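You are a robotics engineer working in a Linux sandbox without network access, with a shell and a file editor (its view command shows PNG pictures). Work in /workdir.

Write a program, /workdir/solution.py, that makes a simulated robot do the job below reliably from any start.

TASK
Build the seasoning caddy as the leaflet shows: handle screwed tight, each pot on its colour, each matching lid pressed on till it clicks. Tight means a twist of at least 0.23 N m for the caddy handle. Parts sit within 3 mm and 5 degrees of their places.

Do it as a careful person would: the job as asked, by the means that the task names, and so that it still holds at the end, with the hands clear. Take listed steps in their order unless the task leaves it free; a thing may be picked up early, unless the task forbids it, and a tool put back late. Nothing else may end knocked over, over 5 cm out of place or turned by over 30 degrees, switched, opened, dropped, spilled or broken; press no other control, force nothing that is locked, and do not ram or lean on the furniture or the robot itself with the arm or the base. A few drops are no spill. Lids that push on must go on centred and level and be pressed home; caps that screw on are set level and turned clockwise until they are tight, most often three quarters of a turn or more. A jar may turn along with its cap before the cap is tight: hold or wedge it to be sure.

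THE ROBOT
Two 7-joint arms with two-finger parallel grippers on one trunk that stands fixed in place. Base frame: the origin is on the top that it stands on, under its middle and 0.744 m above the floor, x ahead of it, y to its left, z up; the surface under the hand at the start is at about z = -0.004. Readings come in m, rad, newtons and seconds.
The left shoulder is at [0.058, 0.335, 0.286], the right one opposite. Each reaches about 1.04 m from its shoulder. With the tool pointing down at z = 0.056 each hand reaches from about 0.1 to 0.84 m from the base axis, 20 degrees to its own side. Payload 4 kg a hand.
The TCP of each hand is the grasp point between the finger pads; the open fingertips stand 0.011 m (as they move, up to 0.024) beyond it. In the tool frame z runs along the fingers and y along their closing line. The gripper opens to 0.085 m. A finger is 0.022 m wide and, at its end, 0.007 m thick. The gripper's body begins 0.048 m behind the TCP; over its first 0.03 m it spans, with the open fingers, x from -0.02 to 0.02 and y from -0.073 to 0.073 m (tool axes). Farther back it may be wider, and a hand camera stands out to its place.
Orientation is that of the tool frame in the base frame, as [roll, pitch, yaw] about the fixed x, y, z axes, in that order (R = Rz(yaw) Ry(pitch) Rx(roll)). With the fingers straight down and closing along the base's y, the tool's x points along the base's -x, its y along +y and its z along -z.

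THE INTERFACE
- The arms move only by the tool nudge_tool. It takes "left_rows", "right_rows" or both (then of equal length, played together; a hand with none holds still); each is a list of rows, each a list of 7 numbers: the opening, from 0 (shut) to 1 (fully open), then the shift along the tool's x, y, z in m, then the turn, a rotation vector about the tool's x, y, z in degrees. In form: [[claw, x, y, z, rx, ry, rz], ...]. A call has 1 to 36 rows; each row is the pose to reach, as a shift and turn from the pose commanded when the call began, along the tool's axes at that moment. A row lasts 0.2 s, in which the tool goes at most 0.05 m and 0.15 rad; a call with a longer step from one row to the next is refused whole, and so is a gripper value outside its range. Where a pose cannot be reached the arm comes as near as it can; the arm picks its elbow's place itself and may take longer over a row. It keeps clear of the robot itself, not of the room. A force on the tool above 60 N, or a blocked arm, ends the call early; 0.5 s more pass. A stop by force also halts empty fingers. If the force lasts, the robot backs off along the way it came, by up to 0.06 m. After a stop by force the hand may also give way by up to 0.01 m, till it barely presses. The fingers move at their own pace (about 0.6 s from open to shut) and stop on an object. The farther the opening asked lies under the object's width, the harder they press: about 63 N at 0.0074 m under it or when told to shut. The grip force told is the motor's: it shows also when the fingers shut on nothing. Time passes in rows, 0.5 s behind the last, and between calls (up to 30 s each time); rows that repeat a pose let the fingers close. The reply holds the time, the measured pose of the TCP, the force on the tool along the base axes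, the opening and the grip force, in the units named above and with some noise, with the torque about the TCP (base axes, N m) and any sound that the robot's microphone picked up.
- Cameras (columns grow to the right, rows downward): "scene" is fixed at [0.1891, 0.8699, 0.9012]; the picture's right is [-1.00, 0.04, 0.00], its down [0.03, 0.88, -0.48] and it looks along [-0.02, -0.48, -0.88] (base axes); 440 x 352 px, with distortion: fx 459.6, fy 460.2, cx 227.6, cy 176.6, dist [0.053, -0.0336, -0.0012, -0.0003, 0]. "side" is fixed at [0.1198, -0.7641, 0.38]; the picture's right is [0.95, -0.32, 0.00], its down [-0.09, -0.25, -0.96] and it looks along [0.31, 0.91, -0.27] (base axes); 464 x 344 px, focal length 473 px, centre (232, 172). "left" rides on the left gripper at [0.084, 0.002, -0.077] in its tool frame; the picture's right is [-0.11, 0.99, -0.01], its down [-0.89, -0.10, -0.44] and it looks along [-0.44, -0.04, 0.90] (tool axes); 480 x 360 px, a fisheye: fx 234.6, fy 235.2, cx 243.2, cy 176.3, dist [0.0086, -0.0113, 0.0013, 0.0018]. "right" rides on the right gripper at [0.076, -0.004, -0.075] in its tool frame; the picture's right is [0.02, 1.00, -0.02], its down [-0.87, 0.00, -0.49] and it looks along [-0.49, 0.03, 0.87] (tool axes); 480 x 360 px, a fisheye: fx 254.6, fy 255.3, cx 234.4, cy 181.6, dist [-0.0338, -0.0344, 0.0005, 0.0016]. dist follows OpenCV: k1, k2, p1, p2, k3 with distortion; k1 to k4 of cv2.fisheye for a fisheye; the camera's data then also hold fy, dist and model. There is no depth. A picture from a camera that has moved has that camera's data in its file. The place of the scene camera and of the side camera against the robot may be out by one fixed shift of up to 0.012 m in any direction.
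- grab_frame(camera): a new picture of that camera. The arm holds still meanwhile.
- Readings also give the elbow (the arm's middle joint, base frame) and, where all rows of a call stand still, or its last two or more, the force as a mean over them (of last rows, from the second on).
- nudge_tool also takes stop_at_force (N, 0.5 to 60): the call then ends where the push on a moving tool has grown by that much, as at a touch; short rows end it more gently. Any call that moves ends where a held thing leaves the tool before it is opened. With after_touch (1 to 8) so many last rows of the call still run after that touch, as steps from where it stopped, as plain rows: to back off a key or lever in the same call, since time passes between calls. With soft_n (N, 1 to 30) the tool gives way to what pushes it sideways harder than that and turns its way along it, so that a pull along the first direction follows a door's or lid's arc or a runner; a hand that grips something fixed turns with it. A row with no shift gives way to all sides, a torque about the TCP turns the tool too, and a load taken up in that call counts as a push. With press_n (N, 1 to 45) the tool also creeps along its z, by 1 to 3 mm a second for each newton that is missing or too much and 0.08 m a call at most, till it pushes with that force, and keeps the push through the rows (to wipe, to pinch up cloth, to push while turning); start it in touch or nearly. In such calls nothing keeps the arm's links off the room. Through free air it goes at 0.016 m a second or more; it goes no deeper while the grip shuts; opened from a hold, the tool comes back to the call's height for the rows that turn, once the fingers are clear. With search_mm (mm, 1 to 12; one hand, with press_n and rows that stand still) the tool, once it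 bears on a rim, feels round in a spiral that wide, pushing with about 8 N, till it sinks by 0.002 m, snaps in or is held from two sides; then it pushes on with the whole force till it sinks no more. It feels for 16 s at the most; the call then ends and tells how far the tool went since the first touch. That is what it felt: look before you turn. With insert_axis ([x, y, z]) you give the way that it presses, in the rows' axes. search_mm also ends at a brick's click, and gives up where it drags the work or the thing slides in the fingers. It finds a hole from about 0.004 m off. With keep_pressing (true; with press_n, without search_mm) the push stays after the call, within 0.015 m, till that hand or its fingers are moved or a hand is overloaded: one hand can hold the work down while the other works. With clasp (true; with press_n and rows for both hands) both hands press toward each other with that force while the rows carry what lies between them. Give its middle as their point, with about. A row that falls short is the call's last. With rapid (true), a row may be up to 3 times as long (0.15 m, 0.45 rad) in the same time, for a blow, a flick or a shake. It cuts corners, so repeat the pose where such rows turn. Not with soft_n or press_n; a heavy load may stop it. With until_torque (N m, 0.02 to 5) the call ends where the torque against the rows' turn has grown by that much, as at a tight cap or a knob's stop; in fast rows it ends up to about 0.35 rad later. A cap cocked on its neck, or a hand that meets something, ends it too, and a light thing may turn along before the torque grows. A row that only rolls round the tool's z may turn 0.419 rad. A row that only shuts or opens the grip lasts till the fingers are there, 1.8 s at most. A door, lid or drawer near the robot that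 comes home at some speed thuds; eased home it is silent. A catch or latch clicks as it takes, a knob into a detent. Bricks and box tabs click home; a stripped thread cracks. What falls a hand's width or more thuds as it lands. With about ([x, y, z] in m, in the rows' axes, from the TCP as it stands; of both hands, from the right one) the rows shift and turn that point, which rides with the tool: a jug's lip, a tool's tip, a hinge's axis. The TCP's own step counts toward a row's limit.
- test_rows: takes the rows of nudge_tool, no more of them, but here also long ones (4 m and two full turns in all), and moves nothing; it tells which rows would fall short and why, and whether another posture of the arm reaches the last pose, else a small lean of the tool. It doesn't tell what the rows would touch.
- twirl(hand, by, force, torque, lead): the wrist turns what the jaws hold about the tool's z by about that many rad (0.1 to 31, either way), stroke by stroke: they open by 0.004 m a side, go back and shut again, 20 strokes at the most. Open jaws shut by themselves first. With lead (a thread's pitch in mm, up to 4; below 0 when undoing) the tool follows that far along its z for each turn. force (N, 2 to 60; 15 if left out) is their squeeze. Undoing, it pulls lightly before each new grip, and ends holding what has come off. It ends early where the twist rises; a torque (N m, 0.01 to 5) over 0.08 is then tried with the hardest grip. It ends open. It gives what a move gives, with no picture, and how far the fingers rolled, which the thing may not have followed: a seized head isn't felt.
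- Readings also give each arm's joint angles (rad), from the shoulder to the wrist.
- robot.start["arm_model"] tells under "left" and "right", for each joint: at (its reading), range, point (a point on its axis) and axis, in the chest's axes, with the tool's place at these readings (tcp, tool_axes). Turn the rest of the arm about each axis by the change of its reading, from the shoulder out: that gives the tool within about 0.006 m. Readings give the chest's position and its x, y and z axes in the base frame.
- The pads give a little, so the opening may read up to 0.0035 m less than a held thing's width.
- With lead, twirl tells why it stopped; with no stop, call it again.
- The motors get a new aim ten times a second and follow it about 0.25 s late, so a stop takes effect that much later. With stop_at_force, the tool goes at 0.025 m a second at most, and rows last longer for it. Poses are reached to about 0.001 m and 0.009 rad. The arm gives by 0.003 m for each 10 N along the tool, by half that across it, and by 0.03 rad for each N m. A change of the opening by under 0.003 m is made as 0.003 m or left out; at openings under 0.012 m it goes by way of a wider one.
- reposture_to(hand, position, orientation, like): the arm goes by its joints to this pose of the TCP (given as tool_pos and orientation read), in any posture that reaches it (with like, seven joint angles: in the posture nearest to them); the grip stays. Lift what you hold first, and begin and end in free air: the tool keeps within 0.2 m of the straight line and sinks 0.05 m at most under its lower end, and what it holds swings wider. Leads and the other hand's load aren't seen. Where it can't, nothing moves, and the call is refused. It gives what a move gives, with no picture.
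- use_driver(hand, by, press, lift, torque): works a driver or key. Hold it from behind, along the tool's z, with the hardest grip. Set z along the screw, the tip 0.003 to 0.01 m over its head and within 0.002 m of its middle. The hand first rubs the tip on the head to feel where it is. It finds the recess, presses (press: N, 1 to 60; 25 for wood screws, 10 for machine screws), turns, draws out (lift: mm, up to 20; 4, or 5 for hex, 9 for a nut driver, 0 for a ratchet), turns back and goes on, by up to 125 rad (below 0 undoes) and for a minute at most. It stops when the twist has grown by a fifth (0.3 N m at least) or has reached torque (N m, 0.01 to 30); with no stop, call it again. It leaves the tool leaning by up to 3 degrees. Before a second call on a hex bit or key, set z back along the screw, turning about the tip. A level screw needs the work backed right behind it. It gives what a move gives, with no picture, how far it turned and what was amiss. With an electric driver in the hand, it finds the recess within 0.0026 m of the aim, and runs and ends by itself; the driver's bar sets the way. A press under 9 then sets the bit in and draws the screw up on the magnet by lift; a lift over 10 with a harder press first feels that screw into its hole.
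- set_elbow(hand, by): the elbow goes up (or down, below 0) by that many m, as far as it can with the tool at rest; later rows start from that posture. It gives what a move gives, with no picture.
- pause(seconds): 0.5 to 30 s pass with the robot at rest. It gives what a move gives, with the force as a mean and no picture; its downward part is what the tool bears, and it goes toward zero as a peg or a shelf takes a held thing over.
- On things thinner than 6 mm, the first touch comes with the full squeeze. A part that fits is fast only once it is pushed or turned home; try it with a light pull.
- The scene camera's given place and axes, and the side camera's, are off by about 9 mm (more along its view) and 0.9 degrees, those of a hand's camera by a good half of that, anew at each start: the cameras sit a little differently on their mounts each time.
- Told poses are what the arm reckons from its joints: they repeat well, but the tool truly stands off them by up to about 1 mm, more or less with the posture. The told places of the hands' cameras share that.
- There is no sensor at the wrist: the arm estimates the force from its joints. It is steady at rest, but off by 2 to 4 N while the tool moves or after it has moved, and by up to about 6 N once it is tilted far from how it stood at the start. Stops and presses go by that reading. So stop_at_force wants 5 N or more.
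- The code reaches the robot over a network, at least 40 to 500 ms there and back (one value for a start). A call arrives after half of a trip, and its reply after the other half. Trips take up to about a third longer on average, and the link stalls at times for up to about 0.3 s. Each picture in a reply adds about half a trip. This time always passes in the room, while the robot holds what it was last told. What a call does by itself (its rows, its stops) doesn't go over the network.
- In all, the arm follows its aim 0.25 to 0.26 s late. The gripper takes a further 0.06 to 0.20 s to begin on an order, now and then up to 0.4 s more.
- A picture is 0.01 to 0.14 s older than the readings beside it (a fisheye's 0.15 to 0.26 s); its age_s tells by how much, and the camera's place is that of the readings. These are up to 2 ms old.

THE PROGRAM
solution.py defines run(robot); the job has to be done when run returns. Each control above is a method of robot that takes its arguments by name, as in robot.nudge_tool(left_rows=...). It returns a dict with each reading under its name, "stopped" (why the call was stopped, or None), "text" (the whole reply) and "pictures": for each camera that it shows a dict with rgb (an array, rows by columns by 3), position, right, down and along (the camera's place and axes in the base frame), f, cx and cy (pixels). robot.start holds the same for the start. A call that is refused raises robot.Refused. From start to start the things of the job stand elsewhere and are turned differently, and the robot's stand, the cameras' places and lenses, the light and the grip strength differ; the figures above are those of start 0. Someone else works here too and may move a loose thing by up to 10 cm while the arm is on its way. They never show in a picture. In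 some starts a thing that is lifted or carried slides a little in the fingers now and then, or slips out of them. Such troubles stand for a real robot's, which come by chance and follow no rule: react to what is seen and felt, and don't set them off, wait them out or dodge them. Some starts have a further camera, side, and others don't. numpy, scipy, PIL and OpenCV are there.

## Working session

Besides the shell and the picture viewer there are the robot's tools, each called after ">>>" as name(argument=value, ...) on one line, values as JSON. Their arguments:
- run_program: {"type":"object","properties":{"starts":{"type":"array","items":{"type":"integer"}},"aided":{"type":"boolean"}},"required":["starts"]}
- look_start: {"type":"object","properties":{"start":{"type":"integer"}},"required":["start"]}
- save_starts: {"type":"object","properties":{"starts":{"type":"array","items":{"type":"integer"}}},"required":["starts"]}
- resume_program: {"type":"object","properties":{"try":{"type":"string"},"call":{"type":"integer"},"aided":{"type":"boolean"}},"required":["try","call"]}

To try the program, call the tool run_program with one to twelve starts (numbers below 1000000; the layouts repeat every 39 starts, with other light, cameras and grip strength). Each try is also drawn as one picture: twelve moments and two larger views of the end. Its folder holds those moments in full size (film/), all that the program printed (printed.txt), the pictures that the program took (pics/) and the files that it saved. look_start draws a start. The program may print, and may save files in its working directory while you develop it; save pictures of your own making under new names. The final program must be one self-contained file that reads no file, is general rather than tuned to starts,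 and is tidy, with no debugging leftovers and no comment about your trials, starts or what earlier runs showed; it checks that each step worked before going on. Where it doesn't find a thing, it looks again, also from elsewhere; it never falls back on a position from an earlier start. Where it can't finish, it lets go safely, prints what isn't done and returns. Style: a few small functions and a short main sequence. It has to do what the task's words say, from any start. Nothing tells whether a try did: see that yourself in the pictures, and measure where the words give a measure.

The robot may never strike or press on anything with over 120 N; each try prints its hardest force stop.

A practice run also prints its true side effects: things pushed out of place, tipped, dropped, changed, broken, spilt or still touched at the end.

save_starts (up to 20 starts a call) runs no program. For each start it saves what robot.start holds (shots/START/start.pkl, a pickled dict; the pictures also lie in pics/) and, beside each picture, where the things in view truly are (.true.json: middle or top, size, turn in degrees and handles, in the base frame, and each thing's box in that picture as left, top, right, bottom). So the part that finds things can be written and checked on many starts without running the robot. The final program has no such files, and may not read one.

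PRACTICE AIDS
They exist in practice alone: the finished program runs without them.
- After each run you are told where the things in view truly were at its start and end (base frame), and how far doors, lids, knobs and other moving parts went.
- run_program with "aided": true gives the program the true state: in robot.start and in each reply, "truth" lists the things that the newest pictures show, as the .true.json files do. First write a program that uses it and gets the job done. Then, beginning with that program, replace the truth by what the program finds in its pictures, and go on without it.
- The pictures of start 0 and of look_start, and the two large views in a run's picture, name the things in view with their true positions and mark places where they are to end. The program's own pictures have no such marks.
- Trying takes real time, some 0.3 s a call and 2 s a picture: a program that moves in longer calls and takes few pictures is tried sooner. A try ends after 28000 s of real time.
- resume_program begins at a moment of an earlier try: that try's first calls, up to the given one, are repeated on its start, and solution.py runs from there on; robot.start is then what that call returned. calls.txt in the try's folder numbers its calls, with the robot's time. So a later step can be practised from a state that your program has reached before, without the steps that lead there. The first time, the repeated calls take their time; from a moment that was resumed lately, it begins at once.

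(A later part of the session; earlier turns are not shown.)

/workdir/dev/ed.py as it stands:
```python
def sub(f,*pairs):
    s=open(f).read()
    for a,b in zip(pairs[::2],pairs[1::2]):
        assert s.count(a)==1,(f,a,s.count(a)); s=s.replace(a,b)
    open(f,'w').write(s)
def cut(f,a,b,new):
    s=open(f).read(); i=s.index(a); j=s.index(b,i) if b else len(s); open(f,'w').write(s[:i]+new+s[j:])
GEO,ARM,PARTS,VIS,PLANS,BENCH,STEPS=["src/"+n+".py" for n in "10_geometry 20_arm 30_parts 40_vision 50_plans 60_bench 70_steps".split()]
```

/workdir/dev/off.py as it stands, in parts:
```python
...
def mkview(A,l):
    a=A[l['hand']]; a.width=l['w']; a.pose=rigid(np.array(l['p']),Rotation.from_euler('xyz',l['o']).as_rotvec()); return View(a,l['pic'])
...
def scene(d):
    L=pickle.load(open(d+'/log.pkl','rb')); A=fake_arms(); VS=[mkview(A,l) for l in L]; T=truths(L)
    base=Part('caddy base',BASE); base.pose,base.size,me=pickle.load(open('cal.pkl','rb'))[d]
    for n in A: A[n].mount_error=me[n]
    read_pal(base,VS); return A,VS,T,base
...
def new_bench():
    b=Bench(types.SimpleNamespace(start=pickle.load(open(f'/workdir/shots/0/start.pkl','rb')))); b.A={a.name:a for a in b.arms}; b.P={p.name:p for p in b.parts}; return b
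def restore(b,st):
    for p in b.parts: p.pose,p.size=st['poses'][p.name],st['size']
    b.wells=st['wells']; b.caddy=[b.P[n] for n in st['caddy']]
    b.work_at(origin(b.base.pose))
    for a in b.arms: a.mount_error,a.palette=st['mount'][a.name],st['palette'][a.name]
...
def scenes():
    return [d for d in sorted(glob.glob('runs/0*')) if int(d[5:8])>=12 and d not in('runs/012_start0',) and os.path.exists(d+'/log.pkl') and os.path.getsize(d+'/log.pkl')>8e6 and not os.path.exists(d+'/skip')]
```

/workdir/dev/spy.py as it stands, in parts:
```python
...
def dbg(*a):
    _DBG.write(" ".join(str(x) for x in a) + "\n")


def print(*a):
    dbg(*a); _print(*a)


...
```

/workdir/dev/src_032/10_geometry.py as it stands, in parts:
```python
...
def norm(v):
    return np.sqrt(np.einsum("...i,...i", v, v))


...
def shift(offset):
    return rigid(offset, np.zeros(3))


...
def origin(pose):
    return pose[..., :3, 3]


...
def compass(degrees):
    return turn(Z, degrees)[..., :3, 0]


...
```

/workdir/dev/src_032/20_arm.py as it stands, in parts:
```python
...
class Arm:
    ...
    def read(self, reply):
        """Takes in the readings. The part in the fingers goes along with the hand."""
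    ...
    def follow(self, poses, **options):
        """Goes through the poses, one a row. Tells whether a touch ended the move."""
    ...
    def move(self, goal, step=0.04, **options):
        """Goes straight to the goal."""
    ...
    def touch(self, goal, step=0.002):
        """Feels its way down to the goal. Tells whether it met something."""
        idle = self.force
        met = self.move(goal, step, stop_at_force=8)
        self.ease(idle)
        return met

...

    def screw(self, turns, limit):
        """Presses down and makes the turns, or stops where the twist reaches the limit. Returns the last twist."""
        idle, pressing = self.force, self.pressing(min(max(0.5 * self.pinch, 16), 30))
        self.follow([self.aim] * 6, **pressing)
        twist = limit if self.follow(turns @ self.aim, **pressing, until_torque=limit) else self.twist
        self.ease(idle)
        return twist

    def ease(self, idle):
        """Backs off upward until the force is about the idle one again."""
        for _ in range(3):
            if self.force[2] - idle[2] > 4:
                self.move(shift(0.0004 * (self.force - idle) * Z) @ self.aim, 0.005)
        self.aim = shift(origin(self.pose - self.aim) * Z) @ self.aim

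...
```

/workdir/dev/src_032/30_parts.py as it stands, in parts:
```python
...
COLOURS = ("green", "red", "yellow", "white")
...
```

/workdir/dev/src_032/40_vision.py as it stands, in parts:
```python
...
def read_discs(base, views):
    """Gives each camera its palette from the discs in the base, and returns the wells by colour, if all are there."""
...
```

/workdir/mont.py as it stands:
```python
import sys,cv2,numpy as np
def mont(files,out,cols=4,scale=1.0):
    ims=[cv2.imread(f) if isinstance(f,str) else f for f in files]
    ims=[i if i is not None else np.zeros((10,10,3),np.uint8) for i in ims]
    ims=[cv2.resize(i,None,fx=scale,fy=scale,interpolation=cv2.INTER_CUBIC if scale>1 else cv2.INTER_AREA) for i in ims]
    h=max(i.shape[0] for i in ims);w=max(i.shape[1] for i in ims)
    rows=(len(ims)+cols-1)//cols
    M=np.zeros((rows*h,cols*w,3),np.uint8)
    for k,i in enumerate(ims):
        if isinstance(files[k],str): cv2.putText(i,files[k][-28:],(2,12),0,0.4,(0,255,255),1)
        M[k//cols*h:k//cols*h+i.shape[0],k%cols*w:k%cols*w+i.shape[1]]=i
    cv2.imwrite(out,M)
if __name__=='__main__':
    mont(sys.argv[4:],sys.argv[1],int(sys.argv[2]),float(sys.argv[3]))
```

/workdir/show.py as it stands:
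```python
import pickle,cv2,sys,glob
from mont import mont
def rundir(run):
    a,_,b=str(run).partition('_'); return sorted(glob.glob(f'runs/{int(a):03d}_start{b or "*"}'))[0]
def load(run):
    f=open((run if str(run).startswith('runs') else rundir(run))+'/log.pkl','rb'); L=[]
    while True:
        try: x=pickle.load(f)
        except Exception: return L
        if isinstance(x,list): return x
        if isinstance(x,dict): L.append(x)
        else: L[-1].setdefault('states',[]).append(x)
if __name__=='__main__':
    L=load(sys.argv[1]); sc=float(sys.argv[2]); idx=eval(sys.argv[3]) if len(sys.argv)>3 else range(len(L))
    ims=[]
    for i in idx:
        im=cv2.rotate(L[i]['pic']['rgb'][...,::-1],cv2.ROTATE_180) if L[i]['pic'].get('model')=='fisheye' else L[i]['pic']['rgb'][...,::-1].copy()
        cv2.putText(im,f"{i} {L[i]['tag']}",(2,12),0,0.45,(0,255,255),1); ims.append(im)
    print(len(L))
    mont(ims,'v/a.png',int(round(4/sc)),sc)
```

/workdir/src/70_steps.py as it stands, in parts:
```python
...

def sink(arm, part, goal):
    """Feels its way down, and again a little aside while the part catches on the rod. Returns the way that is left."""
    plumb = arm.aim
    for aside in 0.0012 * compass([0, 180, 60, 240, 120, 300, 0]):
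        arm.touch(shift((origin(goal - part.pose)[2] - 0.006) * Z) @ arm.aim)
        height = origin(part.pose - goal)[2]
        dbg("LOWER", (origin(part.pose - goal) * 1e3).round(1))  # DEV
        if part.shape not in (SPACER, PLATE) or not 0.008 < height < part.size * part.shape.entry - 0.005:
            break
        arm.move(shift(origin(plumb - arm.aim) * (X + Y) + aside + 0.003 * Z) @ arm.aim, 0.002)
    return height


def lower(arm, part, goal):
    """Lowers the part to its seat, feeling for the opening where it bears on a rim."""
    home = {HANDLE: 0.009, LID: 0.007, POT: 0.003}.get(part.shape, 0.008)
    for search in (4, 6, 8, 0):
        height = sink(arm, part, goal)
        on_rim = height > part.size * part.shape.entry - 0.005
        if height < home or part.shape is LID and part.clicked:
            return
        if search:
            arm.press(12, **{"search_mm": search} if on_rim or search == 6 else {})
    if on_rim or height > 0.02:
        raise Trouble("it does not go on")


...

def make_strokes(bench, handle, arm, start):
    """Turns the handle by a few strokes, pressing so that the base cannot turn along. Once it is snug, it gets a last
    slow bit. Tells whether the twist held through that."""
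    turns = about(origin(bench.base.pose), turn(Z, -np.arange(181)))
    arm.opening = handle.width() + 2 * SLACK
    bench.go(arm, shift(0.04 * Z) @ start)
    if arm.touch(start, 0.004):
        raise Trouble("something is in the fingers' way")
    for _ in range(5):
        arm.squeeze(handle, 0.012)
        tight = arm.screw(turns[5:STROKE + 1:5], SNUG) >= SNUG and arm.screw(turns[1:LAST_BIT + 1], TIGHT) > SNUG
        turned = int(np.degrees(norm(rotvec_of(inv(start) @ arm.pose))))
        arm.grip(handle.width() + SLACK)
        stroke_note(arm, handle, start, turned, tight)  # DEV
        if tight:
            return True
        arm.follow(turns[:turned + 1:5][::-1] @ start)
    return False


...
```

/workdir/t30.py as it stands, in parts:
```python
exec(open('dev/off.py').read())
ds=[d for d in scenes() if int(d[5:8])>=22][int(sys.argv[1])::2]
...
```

```bash
cd /workdir && f=runs/033_start171/dbg.txt; grep -E 'STROKE|twist (plate|base)|SEAT handle|until_torque' $f | sed -E 's/ q\[[^]]*\]//; s/.insert_axis[^]]*\]//; s/ p\[[^]]*\]//; s/nudge //; s/\* twist //; s/ tilt.*dyaw/ dyaw/' | cut -c1-135 | head -48; grep -m3 -B2 'STROKE' $f | sed -E 's/ q\[[^]]*\]//' | cut -c1-220 | tail -3
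```

```text
* SEAT handle pic54 [ 0.2951 -0.1662  0.1037] tilt0.6 ERR[-1.9 -0.2 -0.3] tt0 0.73 [ 0.4 -0.2  4.6]
plate pic56 [ 0.2958 -0.1661  0.0557] dyaw-0.1
base pic56 [ 0.2964 -0.166   0.0414] dyaw-0.8
   #373 l 32 t864 F[-1.4, 5.7, 19.8] T[-0.31, 0.04, -0.1] w0.0292 g37.8 {'press_n': 18.7, , 'until_torque': 0.36} 
STROKE 159 False [-0.   0.3 -1.7] 
   #380 l 32 t887 F[0.3, 4.3, 19.5] T[0.16, 0.16, -0.08] w0.0292 g38.1 {'press_n': 18.8, , 'until_torque': 0.36} 
STROKE 159 False [-0.   0.6 -4.2] 
   #387 l 32 t908 F[0.7, 3.0, 19.7] T[0.16, 0.12, -0.13] w0.0292 g37.7 {'press_n': 19.15, , 'until_torque': 0.36} 
STROKE 159 False [-0.   0.2 -3.8] 
   #394 l 32 t932 F[-3.4, 4.9, 18.8] T[-0.04, 0.17, -0.16] w0.0292 g37.6 {'press_n': 18.65, , 'until_torque': 0.36} 
STROKE 159 False [-0.  -0.5 -2.1] 
   #401 l 32 t954 F[-2.1, 5.6, 19.2] T[-0.05, -0.2, -0.07] w0.0292 g38.3 {'press_n': 18.8, , 'until_torque': 0.36} 
STROKE 159 False [ 0.3  0.3 -4.8] 
plate pic58 [ 0.2964 -0.1661  0.0558] dyaw-0.5
base pic58 [ 0.2966 -0.1663  0.0415] dyaw-0.4
   #423 l 32 t1002 F[-1.6, 5.0, 18.3] T[-0.21, 0.1, -0.14] w0.0292 g37.3 {'press_n': 18.9, , 'until_torque': 0.36} 
STROKE 160 False [ 0.3  0.5 -1.9] 
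   #430 l 32 t1024 F[-2.4, 5.1, 19.8] T[0.14, -0.2, -0.07] w0.0292 g38.3 {'press_n': 18.85, , 'until_torque': 0.36} 
STROKE 159 False [ 0.4  0.2 -6.8] 
   #437 l 32 t1048 F[1.3, 3.7, 18.3] T[-0.05, 0.09, -0.09] w0.0296 g37.6 {'press_n': 18.7, , 'until_torque': 0.36} 
STROKE 159 False [-0.   0.5 -7.5] 
   #444 l 32 t1070 F[-0.3, 3.8, 18.7] T[0.04, 0.17, -0.13] w0.0292 g37.8 {'press_n': 18.85, , 'until_torque': 0.36} 
STROKE 159 False [ 0.2  0.2 -7.5] 
   #451 l 32 t1091 F[2.3, 3.0, 18.4] T[-0.33, 0.18, -0.29] w0.0292 g38.1 {'press_n': 18.8, , 'until_torque': 0.36} 
STROKE 159 False [ 0.4 -0.  -6.4] 
plate pic60 [ 0.2965 -0.1656  0.0555] dyaw0.0
base pic60 [ 0.2963 -0.1662  0.0412] dyaw-0.8
   #473 l 32 t1136 F[0.2, 2.0, 0.9] T[-0.15, -0.12, -0.15] w0.0292 g38.0 {'press_n': 18.9, , 'until_torque': 0.36} ['stopped in row 13 
   #475 l 16 t1142 F[-3.5, 4.1, 18.8] T[-0.07, 0.1, 0.22] w0.0292 g38.0 {'press_n': 19.0, , 'until_torque': 0.7} 
STROKE 74 False [-0.  -0.8 -3.3] [([0.298, -0.165], -98.0), (0.054, 172.0), (0.099, -139.0)]
   #484 l 32 t1156 F[0.0, -0.2, -0.6] T[-0.11, 0.13, -0.15] w0.0292 g38.0 {'press_n': 18.75, , 'until_torque': 0.36} ['stopped in row 3
   #486 l 16 t1163 F[-0.4, 4.0, 18.9] T[-0.03, 0.06, 0.16] w0.0292 g38.1 {'press_n': 19.0, , 'until_torque': 0.7} 
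STROKE 18 False [ 1.4 -0.  -8.7] [([0.297, -0.164], -96.0), (0.054, 174.0), (0.099, -138.0)]
   #495 l 32 t1174 F[0.3, 0.3, 1.4] T[-0.01, -0.15, -0.07] w0.0296 g37.6 {'press_n': 18.75, , 'until_torque': 0.36} ['stopped in row 3 
   #497 l 16 t1181 F[-1.9, 1.7, 17.7] T[-0.02, 0.14, 0.17] w0.0292 g37.5 {'press_n': 18.8, , 'until_torque': 0.7} 
STROKE 18 False [ 1.  -0.1 -8.8] [([0.296, -0.164], -93.0), (0.054, 176.0), (0.099, -136.0)]
   #506 l 32 t1194 F[0.5, 0.4, -0.1] T[-0.05, -0.15, -0.2] w0.0292 g37.7 {'press_n': 19.05, , 'until_torque': 0.36} ['stopped in row 8 
   #508 l 16 t1201 F[-0.4, 3.3, 18.3] T[0.1, 0.17, 0.22] w0.0292 g37.6 {'press_n': 18.85, , 'until_torque': 0.7} 
STROKE 46 False [ -0.   -2.4 -14.3] [([0.296, -0.163], -92.0), (0.054, 177.0), (0.099, -136.0)]
   #517 l 32 t1214 F[1.0, 0.8, -0.1] T[-0.11, 0.13, -0.2] w0.0292 g37.8 {'press_n': 18.85, , 'until_torque': 0.36} ['stopped in row 2 (
   #519 l 16 t1220 F[-3.4, 2.8, 18.1] T[-0.1, -0.2, 0.2] w0.0292 g38.3 {'press_n': 18.9, , 'until_torque': 0.7} 
STROKE 17 False [ 0.4  0.1 -7.1] [([0.294, -0.163], -90.0), (0.054, 179.0), (0.099, -135.0)]
plate pic67 [ 0.2978 -0.1663  0.0554] dyaw7.5
base pic67 [ 0.2938 -0.1627  0.0412] dyaw-0.5
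plate pic67 [ 0.2934 -0.1621  0.0554] dyaw-0.4
base pic67 [ 0.2873 -0.1588  0.0412] dyaw-0.8
   #543 l 32 t1264 F[-0.2, 1.0, 0.2] T[-0.02, 0.02, -0.13] w0.0292 g37.9 {'press_n': 18.9, , 'until_torque': 0.36} ['stopped in row 3 (
   #545 l 16 t1270 F[-0.7, 5.7, 18.3] T[-0.15, -0.25, 0.05] w0.0292 g37.9 {'press_n': 18.95, , 'until_torque': 0.7} 
   #389 nudge l 1 t911 p[0.2971, -0.1667, 0.1378] F[2.6, -2.6, 1.9] T[-0.03, 0.0, -0.17] w0.0292 g37.6  
   #390 nudge l 1 t912 p[0.2964, -0.1658, 0.1365] F[1.5, -0.8, 0.0] T[0.11, 0.12, -0.22] w0.0403 g0.1  
STROKE 159 False [-0.   0.2 -3.8] 
```

```bash
cd /workdir && cat > t31.py <<'E'
import glob,re
for f in sorted(glob.glob('runs/0[23]*/dbg.txt')):
    L=open(f).read().split('\n'); out=[]; g=None
    T=lambda l: float(re.search(r' T\[.*?, .*?, (.*?)\]',l)[1])
    for i,l in enumerate(L):
        if "'until_torque': 0.36" in l:
            m=re.search(r'stopped in row (\d+)',l); g=re.search(r' g([\d.]+)',l)[1]
            out.append(f"{round(100*T(L[i-1]))}>"+(f"s{m[1]}" if m else f"{round(100*T(l))}"))
        elif "'until_torque': 0.7" in l:
            m=re.search(r'stopped in row (\d+)',l)
            out[-1]+=f"({round(100*T(L[i-1]))}>"+(f"S{m[1]}" if m else f"{round(100*T(l))}")+")"
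    if out and ('171' in f or int(f[5:8])>=22): print(f[6:].split('/')[0].replace('_start',':'),'g'+g[:2],len(out),' '.join(out[-4:] if '171' not in f else out))
E
python3 t31.py
```

```text
22:100 g63 8 -2>13 6>7 9>4 2>s30(5>51)
22:101 g90 11 0>3 -4>-4 -4>2 -1>s23(-6>40)
22:102 g63 10 -5>3 -2>-3 -3>18 5>s3(-2>S12)
22:103 g37 11 5>5 2>5 -1>13 4>s28(8>S12)
22:104 g43 11 -6>s25(-2>27) 5>s3(-2>17) 12>s3(5>36) 19>s3(-5>56)
22:105 g92 9 -24>-19 -41>-27 -31>-27 -2>s12(-3>S10)
22:106 g34 10 1>7 8>-4 0>10 0>s28(15>58)
22:93 g41 11 10>-4 3>9 -4>9 7>s13(5>62)
22:98 g66 9 6>-13 -4>-1 -13>-12 -16>s12(10>75)
22:99 g63 9 22>22 20>19 25>26 20>s25(23>79)
23:107 g43 11 -10>-5 -12>-16 -22>-28 0>s12(-5>S14)
23:108 g87 8 15>19 28>20 12>13 11>s20(12>S11)
23:109 g78 12 9>-4 -11>s5(-4>10) 9>14 11>s28(-6>S15)
23:110 g64 9 12>14 10>6 2>22 22>s4(4>S6)
23:111 g61 12 -19>-6 3>5 4>20 7>s9(-15>S16)
23:112 g73 10 18>-3 9>21 7>6 0>s7(-1>S13)
23:113 g41 11 -2>12 -11>0 -19>-7 -8>s20(-6>S10)
23:114 g34 10 -11>-6 0>-17 -19>-8 -20>s5(-15>44)
23:115 g92 9 7>17 22>10 28>3 11>s27(11>S12)
23:116 g62 9 -5>0 -16>-3 2>-2 -5>s31(-4>S5)
23:98 g66 9 3>1 1>-1 -20>-7 2>s13(13>51)
24:111 g61 11 3>21 0>-3 -3>14 15>s26(-6>S3)
24:113 g41 11 8>-2 -8>13 -12>-5 1>s21(-6>S12)
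24:125 g88 10 -1>0 -6>-3 -10>-9 -8>s19(-13>S14)
24:138 g42 9 3>-4 4>-15 0>14 10>s27(-6>S10)
24:141 g64 9 35>21 8>18 5>14 24>38(27>78)
24:143 g93 8 3>-6 3>-2 -3>-5 -5>s25(-5>53)
24:148 g78 11 -4>11 14>4 -3>18 3>s20(-7>47)
24:150 g32 16 -17>s2(-19>35) -12>s2(-17>32) -16>s2(-9>21) -5>s2(-9>S16)
24:151 g50 10 16>-17 0>6 -1>6 6>s9(7>S7)
26:159 g63 9 13>14 1>-1 3>5 18>s7(7>S11)
31:109 g78 12 -16>-11 -25>s17(3>-12) -1>-10 -19>s19(1>40)
31:138 g42 9 23>3 5>5 0>13 -2>s24(11>67)
31:150 g32 11 13>1 -2>7 9>1 5>s25(-21>S7)
31:151 g49 10 5>-3 2>7 -17>9 -13>s9(-4>S10)
31:159 g63 9 14>4 -5>16 3>4 2>s6(7>70)
31:92 g42 10 -4>0 -4>-3 -5>4 -8>s6(-3>S15)
33:171 g37 30 3>-10 -23>-8 -14>-13 -20>-16 -8>-7 -12>-14 -11>-7 -22>-9 -11>-13 -18>-29 -14>s13(-11>22) -20>s3(-3>16) -19>s3(-9>17) -18>s8(-19>22) -19>s2(-15>20) -12>s3(-16>5) -26>s3(-30>15) -30>s3(-21>15) -16>s3(-11>19) -14>s3(-9>14) -7>s3(-13>16) -20>s3(-2>5) -29>s3(-27>9) -26>s3(-14>25) -18>s3(-3>24) -14>s4(-18>10) -26>s3(-21>-2) -23>s4(-1>22) -14>s4(-15>11) -36>s3(-18>1)
```

```bash
cd /workdir && python3 - <<'E'
import glob,re,numpy as np
for f in sorted(glob.glob('runs/0[23]*/dbg.txt')):
    t=open(f).read(); z=[float(m.split()[-1]) for m in re.findall(r'STROKE \d+ \w+ \[(.*?)\]',t)]
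    if z and int(f[5:8])>=21:
        g=re.search(r" g(\d+)[.\d]* \{'press_n[^}]*until_torque",t)[1]
        print(f[6:].split('/')[0].replace('_start',':'),'g'+g,np.median(z).round(1),min(z),end=' | ')
E
echo; sed -n '/#481 /,/#492 /p' runs/033_start171/dbg.txt | sed -E 's/ q\[[^]]*\]//; s/.insert_axis[^]]*\]//; s/nudge //' | cut -c1-150; awk '/^\* approach/{n=$3" "$4} /^LOWER/&&n=="green pot"{printf "%s;",substr($0,7)} /^The green pot/{print} /in hand green pot/{print substr($0,21,200)}' runs/033_start171/dbg.txt | head -9
```

```text
21:88 g59 0.5 -1.5 | 21:89 g32 -0.3 -1.2 | 21:90 g81 0.0 -1.7 | 21:91 g66 -1.4 -2.6 | 21:92 g42 0.4 -0.4 | 21:93 g42 -2.6 -3.1 | 21:94 g33 -4.8 -7.7 | 21:95 g76 -0.4 -3.5 | 21:96 g64 -0.4 -4.2 | 21:97 g61 2.0 -0.4 | 22:100 g63 0.9 -0.7 | 22:101 g90 0.9 -0.8 | 22:102 g62 -1.2 -6.1 | 22:103 g36 0.6 -1.1 | 22:104 g43 -2.1 -6.2 | 22:105 g91 1.5 -1.3 | 22:106 g34 -0.6 -1.5 | 22:93 g41 -2.1 -3.4 | 22:98 g63 -3.2 -5.2 | 22:99 g64 0.2 -0.4 | 23:107 g43 -3.5 -4.4 | 23:108 g87 0.9 -2.3 | 23:109 g78 -2.6 -4.2 | 23:110 g64 1.2 -0.2 | 23:111 g61 -3.1 -5.7 | 23:112 g72 -1.6 -4.2 | 23:113 g41 0.3 -0.9 | 23:114 g34 0.5 -3.4 | 23:115 g93 0.6 -1.1 | 23:116 g62 0.1 -0.7 | 23:98 g67 -2.5 -3.4 | 24:111 g61 -2.7 -5.8 | 24:113 g42 -0.1 -0.9 | 24:125 g88 -0.4 -1.0 | 24:138 g42 0.2 -0.7 | 24:141 g65 -0.5 -2.9 | 24:143 g94 0.0 -1.0 | 24:148 g78 -4.0 -6.7 | 24:150 g33 -4.2 -6.9 | 24:151 g49 -1.6 -4.3 | 26:159 g64 0.5 -0.7 | 31:109 g77 -0.2 -1.5 | 31:138 g42 -2.9 -4.3 | 31:150 g33 -3.2 -5.8 | 31:151 g49 -1.3 -5.3 | 31:159 g63 0.0 -1.7 | 31:92 g43 0.2 -0.8 | 33:171 g37 -8.0 -14.3 | 
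   #481 l 15 t1152 p[0.2965, -0.1664, 0.1393] F[0.0, -0.7, 0.4] T[0.13, -0.09, -0.2] w0.0399 g0.1  
   #482 l 1 t1153 p[0.297, -0.166, 0.1388] F[-0.1, 0.0, 0.2] T[0.12, -0.11, -0.2] w0.0292 g37.5  
   #483 l 6 t1155 p[0.2972, -0.1658, 0.1387] F[-2.4, 7.9, 20.0] T[0.31, -0.01, -0.2] w0.0292 g37.9 {'press_n': 18.75, } 
   #484 l 32 t1156 p[0.297, -0.1661, 0.1379] F[0.0, -0.2, -0.6] T[-0.11, 0.13, -0.15] w0.0292 g38.0 {'press_n': 18.75, , 'until_torque': 0.36} ['stopp
   #485 l 6 t1158 p[0.2976, -0.1665, 0.1379] F[-2.7, 6.5, 19.1] T[0.1, 0.26, -0.03] w0.0292 g37.9 {'press_n': 19.0, } 
   #486 l 16 t1163 p[0.2986, -0.1685, 0.1326] F[-0.4, 4.0, 18.9] T[-0.03, 0.06, 0.16] w0.0292 g38.1 {'press_n': 19.0, , 'until_torque': 0.7} 
   #487 l 2 t1164 p[0.2986, -0.1685, 0.1326] F[2.5, -1.8, 5.7] T[-0.1, -0.1, 0.04] w0.0292 g38.0  
   #488 l 1 t1165 p[0.2979, -0.1671, 0.1326] F[0.9, -2.3, 2.7] T[0.01, -0.23, -0.16] w0.0292 g37.8  
   #489 l 1 t1166 p[0.2977, -0.1659, 0.1311] F[1.2, 0.1, 0.0] T[-0.11, -0.01, -0.14] w0.0403 g0.0  
   #490 l 1 t1167 p[0.2977, -0.1662, 0.1314] F[1.2, 0.1, 0.1] T[-0.11, -0.01, -0.15] w0.0403 g0.1  
   #491 pic 62 left
STROKE 18 False [ 1.4 -0.  -8.7] [([0.297, -0.164], -96.0), (0.054, 174.0), (0.099, -138.0)]
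   #492 l 4 t1170 p[0.2971, -0.1666, 0.139] F[-0.3, 0.6, 0.7] T[-0.1, -0.16, -0.22] w0.0403 g0.0  
pic94 [ 0.3136 -0.1946  0.2285] tilt0.7 ERR[-0.4 -0.6  1.5] tt0 0.78 foot moved [-0.8  0.2 -0.5] [-0.1 -0.6 -0. ]
pic95 [ 0.3137 -0.1946  0.0907] tilt0.1 ERR[-0.3 -0.6  1.7] tt1 0.78 foot moved [-0.   0.3 -0.2] [-0.1 -0.2 -0. ]
[-0.   0.2 33.5];[ 4.7  1.3 31.4];[ 8.4  2.  30.5];[15.1  4.1 30.3];The green pot: it does not go on.
The green pot: the fingers missed it.
pic104 [ 0.3134 -0.1938  0.229 ] tilt0.4 ERR[-1.6  0.2  2. ] tt1 0.71 foot moved [-0.8  0.1 -0.4] [ 0.1 -0.  -0. ]
pic105 [ 0.3122 -0.196   0.0906] tilt0.1 ERR[-1.8 -0.   1.6] tt0 0.74 foot moved [0.  0.1 0.1] [0.1 0.2 0. ]
[ 0.4 -0.3 33.1];[-2.1 -1.3 31.8];[-7.7  1.4 31.2];[-10.9  -5.8  30.8];The green pot: it does not go on.
pic133 [ 0.3116 -0.1955  0.2282] tilt0.3 ERR[-0.4 -0.5  0.2] tt0 0.8 foot moved [-0.3  0.2 -0.3] [ 0.1 -0.3  0. ]
pic134 [ 0.3114 -0.1951  0.0913] tilt0.5 ERR[-0.6 -1.1  0.3] tt0 0.61 foot moved [-0.2 -0.  -0.2] [-0.  -0.2 -0. ]
```

```bash
cd /workdir && python3 - <<'E'
import glob,re,numpy as np
n={'pot':0,'handle':0}
for f in sorted(glob.glob('runs/0[23]*/dbg.txt')):
    for blk in open(f).read().split('* approach ')[1:]:
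        name=blk.split(' pic')[0].split()[-1]
        if name in n:
            h=[np.array(m.split(),float) for m in re.findall(r'LOWER \[(.*?)\]',blk)]
            n[name]+=bool(h)
            if len(h)>1: print(f[6:].split('/')[0].replace('_start',':'),name,[x[2].item() for x in h],'xy',np.hypot(*h[-1][:2]).round(1),end=' | ')
print(n)
E
grep -E 'twist (plate|base)|STROKE' runs/033_start171/dbg.txt | sed -n '22,80p' | sed -E 's/\* twist //; s/ tilt.*dyaw/ dyaw/; s/ +/ /g' | cut -c1-90 | awk '/^base/{next} {print}' | head -24
```

```text
20:79 pot [3.7, 1.9] xy 0.4 | 20:80 handle [14.3, 4.5] xy 1.8 | 20:81 handle [17.3, 4.8] xy 1.0 | 21:89 pot [34.2, 2.2] xy 1.0 | 21:91 handle [17.1, 5.0] xy 7.9 | 21:92 pot [29.3, 1.1] xy 0.4 | 21:93 handle [14.7, 5.1] xy 2.1 | 22:103 handle [16.9, 6.0] xy 2.6 | 22:93 handle [14.0, 4.5] xy 2.6 | 23:107 pot [3.0, 2.5] xy 0.7 | 23:113 pot [3.2, 3.0, 3.1, 3.1] xy 5.1 | 23:114 pot [5.5, 5.8, 5.4, 5.3] xy 8.7 | 23:116 handle [19.5, 7.1] xy 1.7 | 26:159 pot [7.9, 7.7, 7.4, 7.5] xy 8.6 | 31:159 handle [19.7, 5.3] xy 4.5 | 33:171 pot [33.5, 31.4, 30.5, 30.3] xy 15.6 | 33:171 pot [33.1, 31.8, 31.2, 30.8] xy 12.3 | 33:171 pot [31.3, 31.1, 31.1, 30.9] xy 11.5 | 33:171 pot [32.7, 32.8, 32.6, 32.6] xy 11.5 | 33:171 pot [32.8, 30.3, 29.7, 28.1] xy 8.6 | 33:171 pot [30.5, 22.7, 9.2, 9.2] xy 11.3 | {'pot': 243, 'handle': 59}
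plate pic67 [ 0.2978 -0.1663 0.0554] dyaw7.5
plate pic67 [ 0.2934 -0.1621 0.0554] dyaw-0.4
STROKE 22 False [ 0.7 -0.1 -3.4] [([0.293, -0.163], -89.0), (0.054, 180.0), (0.099, -135.0
STROKE 23 False [ 1.2 -1. -9.4] [([0.293, -0.163], -89.0), (0.054, 180.0), (0.099, -135.0)
STROKE 26 False [ 3.9 -4. -9.3] [([0.293, -0.165], -91.0), (0.054, 178.0), (0.099, -137.0)
STROKE 24 False [ 1.6 -1. -10.3] [([0.294, -0.164], -90.0), (0.054, 179.0), (0.099, -137.0
STROKE 25 False [ 1.9 -1.6 -10.4] [([0.294, -0.164], -90.0), (0.054, 179.0), (0.099, -137.
plate pic74 [ 0.2932 -0.1638 0.0554] dyaw-0.2
plate pic74 [ 0.2932 -0.1638 0.0553] dyaw-0.2
STROKE 24 False [ 1.6 0.1 -6.1] [([0.292, -0.167], -89.0), (0.054, 179.0), (0.099, -137.0)
STROKE 24 False [ 2. -0.3 -10.7] [([0.29, -0.166], -88.0), (0.054, -179.0), (0.099, -136.0
STROKE 23 False [ 1.5 -1.6 -8.5] [([0.29, -0.166], -88.0), (0.054, -179.0), (0.099, -136.0
STROKE 25 False [ 0.3 -1.5 -10.4] [([0.289, -0.166], -87.0), (0.054, -178.0), (0.099, -136
STROKE 25 False [ 1.2 -1.1 -10. ] [([0.288, -0.164], -86.0), (0.054, -177.0), (0.099, -135
plate pic81 [ 0.2872 -0.1638 0.0555] dyaw-0.6
plate pic81 [ 0.2873 -0.1638 0.0556] dyaw-0.6
STROKE 30 False [ 2.8 -1.1 -7.3] [([0.286, -0.168], -85.0), (0.054, -177.0), (0.099, -135.
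STROKE 27 False [ 2.3 -1.7 -10.6] [([0.285, -0.168], -85.0), (0.054, -176.0), (0.099, -135
STROKE 30 False [ 3.1 -1.9 -10.7] [([0.286, -0.167], -84.0), (0.054, -175.0), (0.099, -135
STROKE 31 False [ 4.5 -2.5 -9.9] [([0.286, -0.167], -83.0), (0.054, -174.0), (0.099, -134.
STROKE 25 False [ 1.6 -0.7 -9.5] [([0.285, -0.168], -82.0), (0.054, -174.0), (0.099, -134.
plate pic88 [ 0.2843 -0.1672 0.0556] dyaw-0.0
plate pic129 [ 0.2861 -0.1676 0.0558] dyaw7.6
plate pic168 [ 0.2978 -0.1478 0.0561] dyaw-0.2
```

```bash
cd /workdir && python3 - <<'E'
exec(open('dev/ed.py').read())
cut(STEPS,"def sink(arm, part, goal):","def lower",'''def sink(arm, part, goal):
    """Feels its way down, and again from a little aside while the part catches high up. Returns the way left."""
    def down():
        arm.touch(shift((origin(goal - part.pose)[2] - 0.006) * Z) @ arm.aim)
        dbg("LOWER", (origin(part.pose - goal) * 1e3).round(1))  # DEV
        return origin(part.pose - goal)[2]

    plumb, height = arm.aim, down()
    for aside in [*0.0012 * compass([0, 180, 60, 240, 120, 300]), 0 * X]:
        if height > 0.009:
            arm.move(shift(origin(plumb - arm.aim) * (X + Y) + aside + 0.003 * Z) @ arm.aim, 0.002)
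            height = down()
    return height


''')
cut(ARM,"    def screw(self","    def ease",'''    def screw(self, turns, limit, newtons):
        """Presses down and makes the turns, or stops where the twist has grown by the limit. Returns its growth."""
        idle, pressing = self.force, self.pressing(newtons)
        self.follow([self.aim] * 6, **pressing)
        slack = self.twist
        growth = limit if self.follow(turns @ self.aim, **pressing, until_torque=limit) else self.twist - slack
        self.ease(idle)
        return growth

''')
print(open(STEPS).read().split("def make_strokes")[1].split("# ----")[0])
E
cat > t32.py <<'E'
exec(open('dev/off.py').read())
res=collections.Counter()
for d in [d for d in scenes() if int(d[5:8])>=20]:
    f=open(d+'/log.pkl','rb'); pics=[]; last=None
    while True:
        try: x=pickle.load(f)
        except EOFError: break
        if isinstance(x,dict): pics=pics[-1:]+[x]
        elif x[:2]==('SEAT','handle'): last=(x[2],list(pics))
        elif x[1].endswith('pot') and x[0]=='SEAT': break
    b=new_bench(); restore(b,last[0]); old={a.name:a.palette for a in b.arms}
    vs=[mkview(b.A,l) for l in last[1]]; w=read_discs(b.base,vs); a=vs[0].arm
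    r='none' if w is None else all((w[c]==b.wells[c]).all() for c in COLOURS)
    res[r]+=1
    if w: print(round(max(norm(np.subtract(a.palette[c],old[a.name][c])) for c in a.palette),2),end=' ')
print(res)
E
python3 t32.py
```

```text
(bench, handle, arm, start):
    """Turns the handle by a few strokes, pressing so that the base cannot turn along. Once it is snug, it gets a last
    slow bit. Tells whether the twist held through that."""
    turns = about(origin(bench.base.pose), turn(Z, -np.arange(181)))
    arm.opening = handle.width() + 2 * SLACK
    bench.go(arm, shift(0.04 * Z) @ start)
    if arm.touch(start, 0.004):
        raise Trouble("something is in the fingers' way")
    for _ in range(5):
        arm.squeeze(handle, 0.012)
        tight = arm.screw(turns[5:STROKE + 1:5], SNUG) >= SNUG and arm.screw(turns[1:LAST_BIT + 1], TIGHT) > SNUG
        turned = int(np.degrees(norm(rotvec_of(inv(start) @ arm.pose))))
        arm.grip(handle.width() + SLACK)
        stroke_note(arm, handle, start, turned, tight)  # DEV
        if tight:
            return True
        arm.follow(turns[:turned + 1:5][::-1] @ start)
    return False


def tighten(bench, handle):
    """Screws the handle down. Between the strokes it looks that the plate's holes are still over the wells."""
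    for _ in range(6):
        arm, grasp = plan_strokes(bench, handle)
        handle.pose = shift((origin(handle.pose) - origin(bench.base.pose)) * Z) @ bench.base.pose
        square_plate(bench, arm, bench.base.pose @ grasp)
        try:
            with bench.trying(arm, bench.base.pose @ grasp):
                if make_strokes(bench, handle, arm, bench.base.pose @ grasp):
                    break
        finally:
            let_go(arm)
    else:
        print("The handle's twist could not be felt: it may not be tight.")
    views = bench.inspect_caddy(arm, bench.base.pose @ grasp)
    handle.pose = bench.seat(handle)
    check_seat(bench, handle, views, 0.002)



0.47 0.52 0.35 0.63 0.55 0.34 0.44 0.65 0.49 1.3 0.26 0.53 0.42 0.35 0.77 0.24 0.9 0.47 0.44 0.55 0.43 0.66 0.62 0.92 0.34 0.28 0.56 0.9 0.31 0.41 0.42 0.65 0.22 0.55 0.61 0.57 0.5 0.44 0.74 0.87 Counter({True: 39, 'none': 18, False: 1})
```

```bash
cd /workdir && ls src dev && grep -n "def make_strokes" -A60 src/70_steps.py && grep -n "def screw" -A30 src/*.py
```

```text
dev:
clumsy.py
collect.py
drill.py
ed.py
exp.py
final_032.py
off.py
sheet.py
spy.py
src_016
src_018
src_019
src_021
src_022
src_023
src_024
src_032
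unused.py

src:
10_geometry.py
20_arm.py
30_parts.py
40_vision.py
50_plans.py
60_bench.py
70_steps.py
264:def make_strokes(bench, handle, arm, start):
265-    """Turns the handle by a few strokes, pressing so that the base cannot turn along. Once it is snug, it gets a last
266-    slow bit. Tells whether the twist held through that."""
267-    turns = about(origin(bench.base.pose), turn(Z, -np.arange(181)))
268-    arm.opening = handle.width() + 2 * SLACK
269-    bench.go(arm, shift(0.04 * Z) @ start)
270-    if arm.touch(start, 0.004):
271-        raise Trouble("something is in the fingers' way")
272-    for _ in range(5):
273-        arm.squeeze(handle, 0.012)
274-        tight = arm.screw(turns[5:STROKE + 1:5], SNUG) >= SNUG and arm.screw(turns[1:LAST_BIT + 1], TIGHT) > SNUG
275-        turned = int(np.degrees(norm(rotvec_of(inv(start) @ arm.pose))))
276-        arm.grip(handle.width() + SLACK)
277-        stroke_note(arm, handle, start, turned, tight)  # DEV
278-        if tight:
279-            return True
280-        arm.follow(turns[:turned + 1:5][::-1] @ start)
281-    return False
282-
283-
284-def tighten(bench, handle):
285-    """Screws the handle down. Between the strokes it looks that the plate's holes are still over the wells."""
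286-    for _ in range(6):
287-        arm, grasp = plan_strokes(bench, handle)
288-        handle.pose = shift((origin(handle.pose) - origin(bench.base.pose)) * Z) @ bench.base.pose
289-        square_plate(bench, arm, bench.base.pose @ grasp)
290-        try:
291-            with bench.trying(arm, bench.base.pose @ grasp):
292-                if make_strokes(bench, handle, arm, bench.base.pose @ grasp):
293-                    break
294-        finally:
295-            let_go(arm)
296-    else:
297-        print("The handle's twist could not be felt: it may not be tight.")
298-    views = bench.inspect_caddy(arm, bench.base.pose @ grasp)
299-    handle.pose = bench.seat(handle)
300-    check_seat(bench, handle, views, 0.002)
301-
302-
303-# ---------------------------------------------------------------- the job
304-
305-def persist(step, bench, part):
306-    """Tries the step until it works, looking around again when something is missing or it keeps failing."""
307-    lost, spreads = False, itertools.cycle((1, 1.4))
308-    for attempt in range(9):
309-        try:
310-            if lost:
311-                bench.look_around(part, next(spreads))
312-            return step(bench, part)
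313-        except Trouble as trouble:
314-            print(f"The {part.name}: {trouble}.")
315-            lost = isinstance(trouble, Missing) or attempt % 3 == 2
316-    raise Trouble(f"the {part.name} keeps failing")
317-
318-
319-def run(robot):
320-    bench = Bench(robot)
321-    order = ((install, SPACER), (install, PLATE), (install, HANDLE), (tighten, HANDLE),
322-             (install, POT), (recheck, POT), (install, LID))
323-    steps = [(step, part) for step, shape in order for part in bench.parts if part.shape is shape]
324-    try:
src/20_arm.py:194:    def screw(self, turns, limit, newtons):
src/20_arm.py-195-        """Presses down and makes the turns, or stops where the twist has grown by the limit. Returns its growth."""
src/20_arm.py-196-        idle, pressing = self.force, self.pressing(newtons)
src/20_arm.py-197-        self.follow([self.aim] * 6, **pressing)
src/20_arm.py-198-        slack = self.twist
src/20_arm.py-199-        growth = limit if self.follow(turns @ self.aim, **pressing, until_torque=limit) else self.twist - slack
src/20_arm.py-200-        self.ease(idle)
src/20_arm.py-201-        return growth
src/20_arm.py-202-
src/20_arm.py-203-    def ease(self, idle):
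src/20_arm.py-204-        """Backs off upward until the force is about the idle one again."""
src/20_arm.py-205-        for _ in range(3):
src/20_arm.py-206-            if self.force[2] - idle[2] > 4:
src/20_arm.py-207-                self.move(shift(0.0004 * (self.force - idle) * Z) @ self.aim, 0.005)
src/20_arm.py-208-        self.aim = shift(origin(self.pose - self.aim) * Z) @ self.aim
src/20_arm.py-209-
src/20_arm.py-210-    def look(self):
src/20_arm.py-211-        self.follow([self.aim])
src/20_arm.py-212-        return View(self, self.robot.grab_frame(camera=self.name)["pictures"][self.name])
src/20_arm.py-213-
src/20_arm.py-214-
src/20_arm.py-215-def camera_pose(picture):
src/20_arm.py-216-    pose = np.eye(4)
src/20_arm.py-217-    pose[:3] = np.array([picture[key] for key in ("right", "down", "along", "position")]).T
src/20_arm.py-218-    return rigid(origin(pose), rotvec_of(pose))
```

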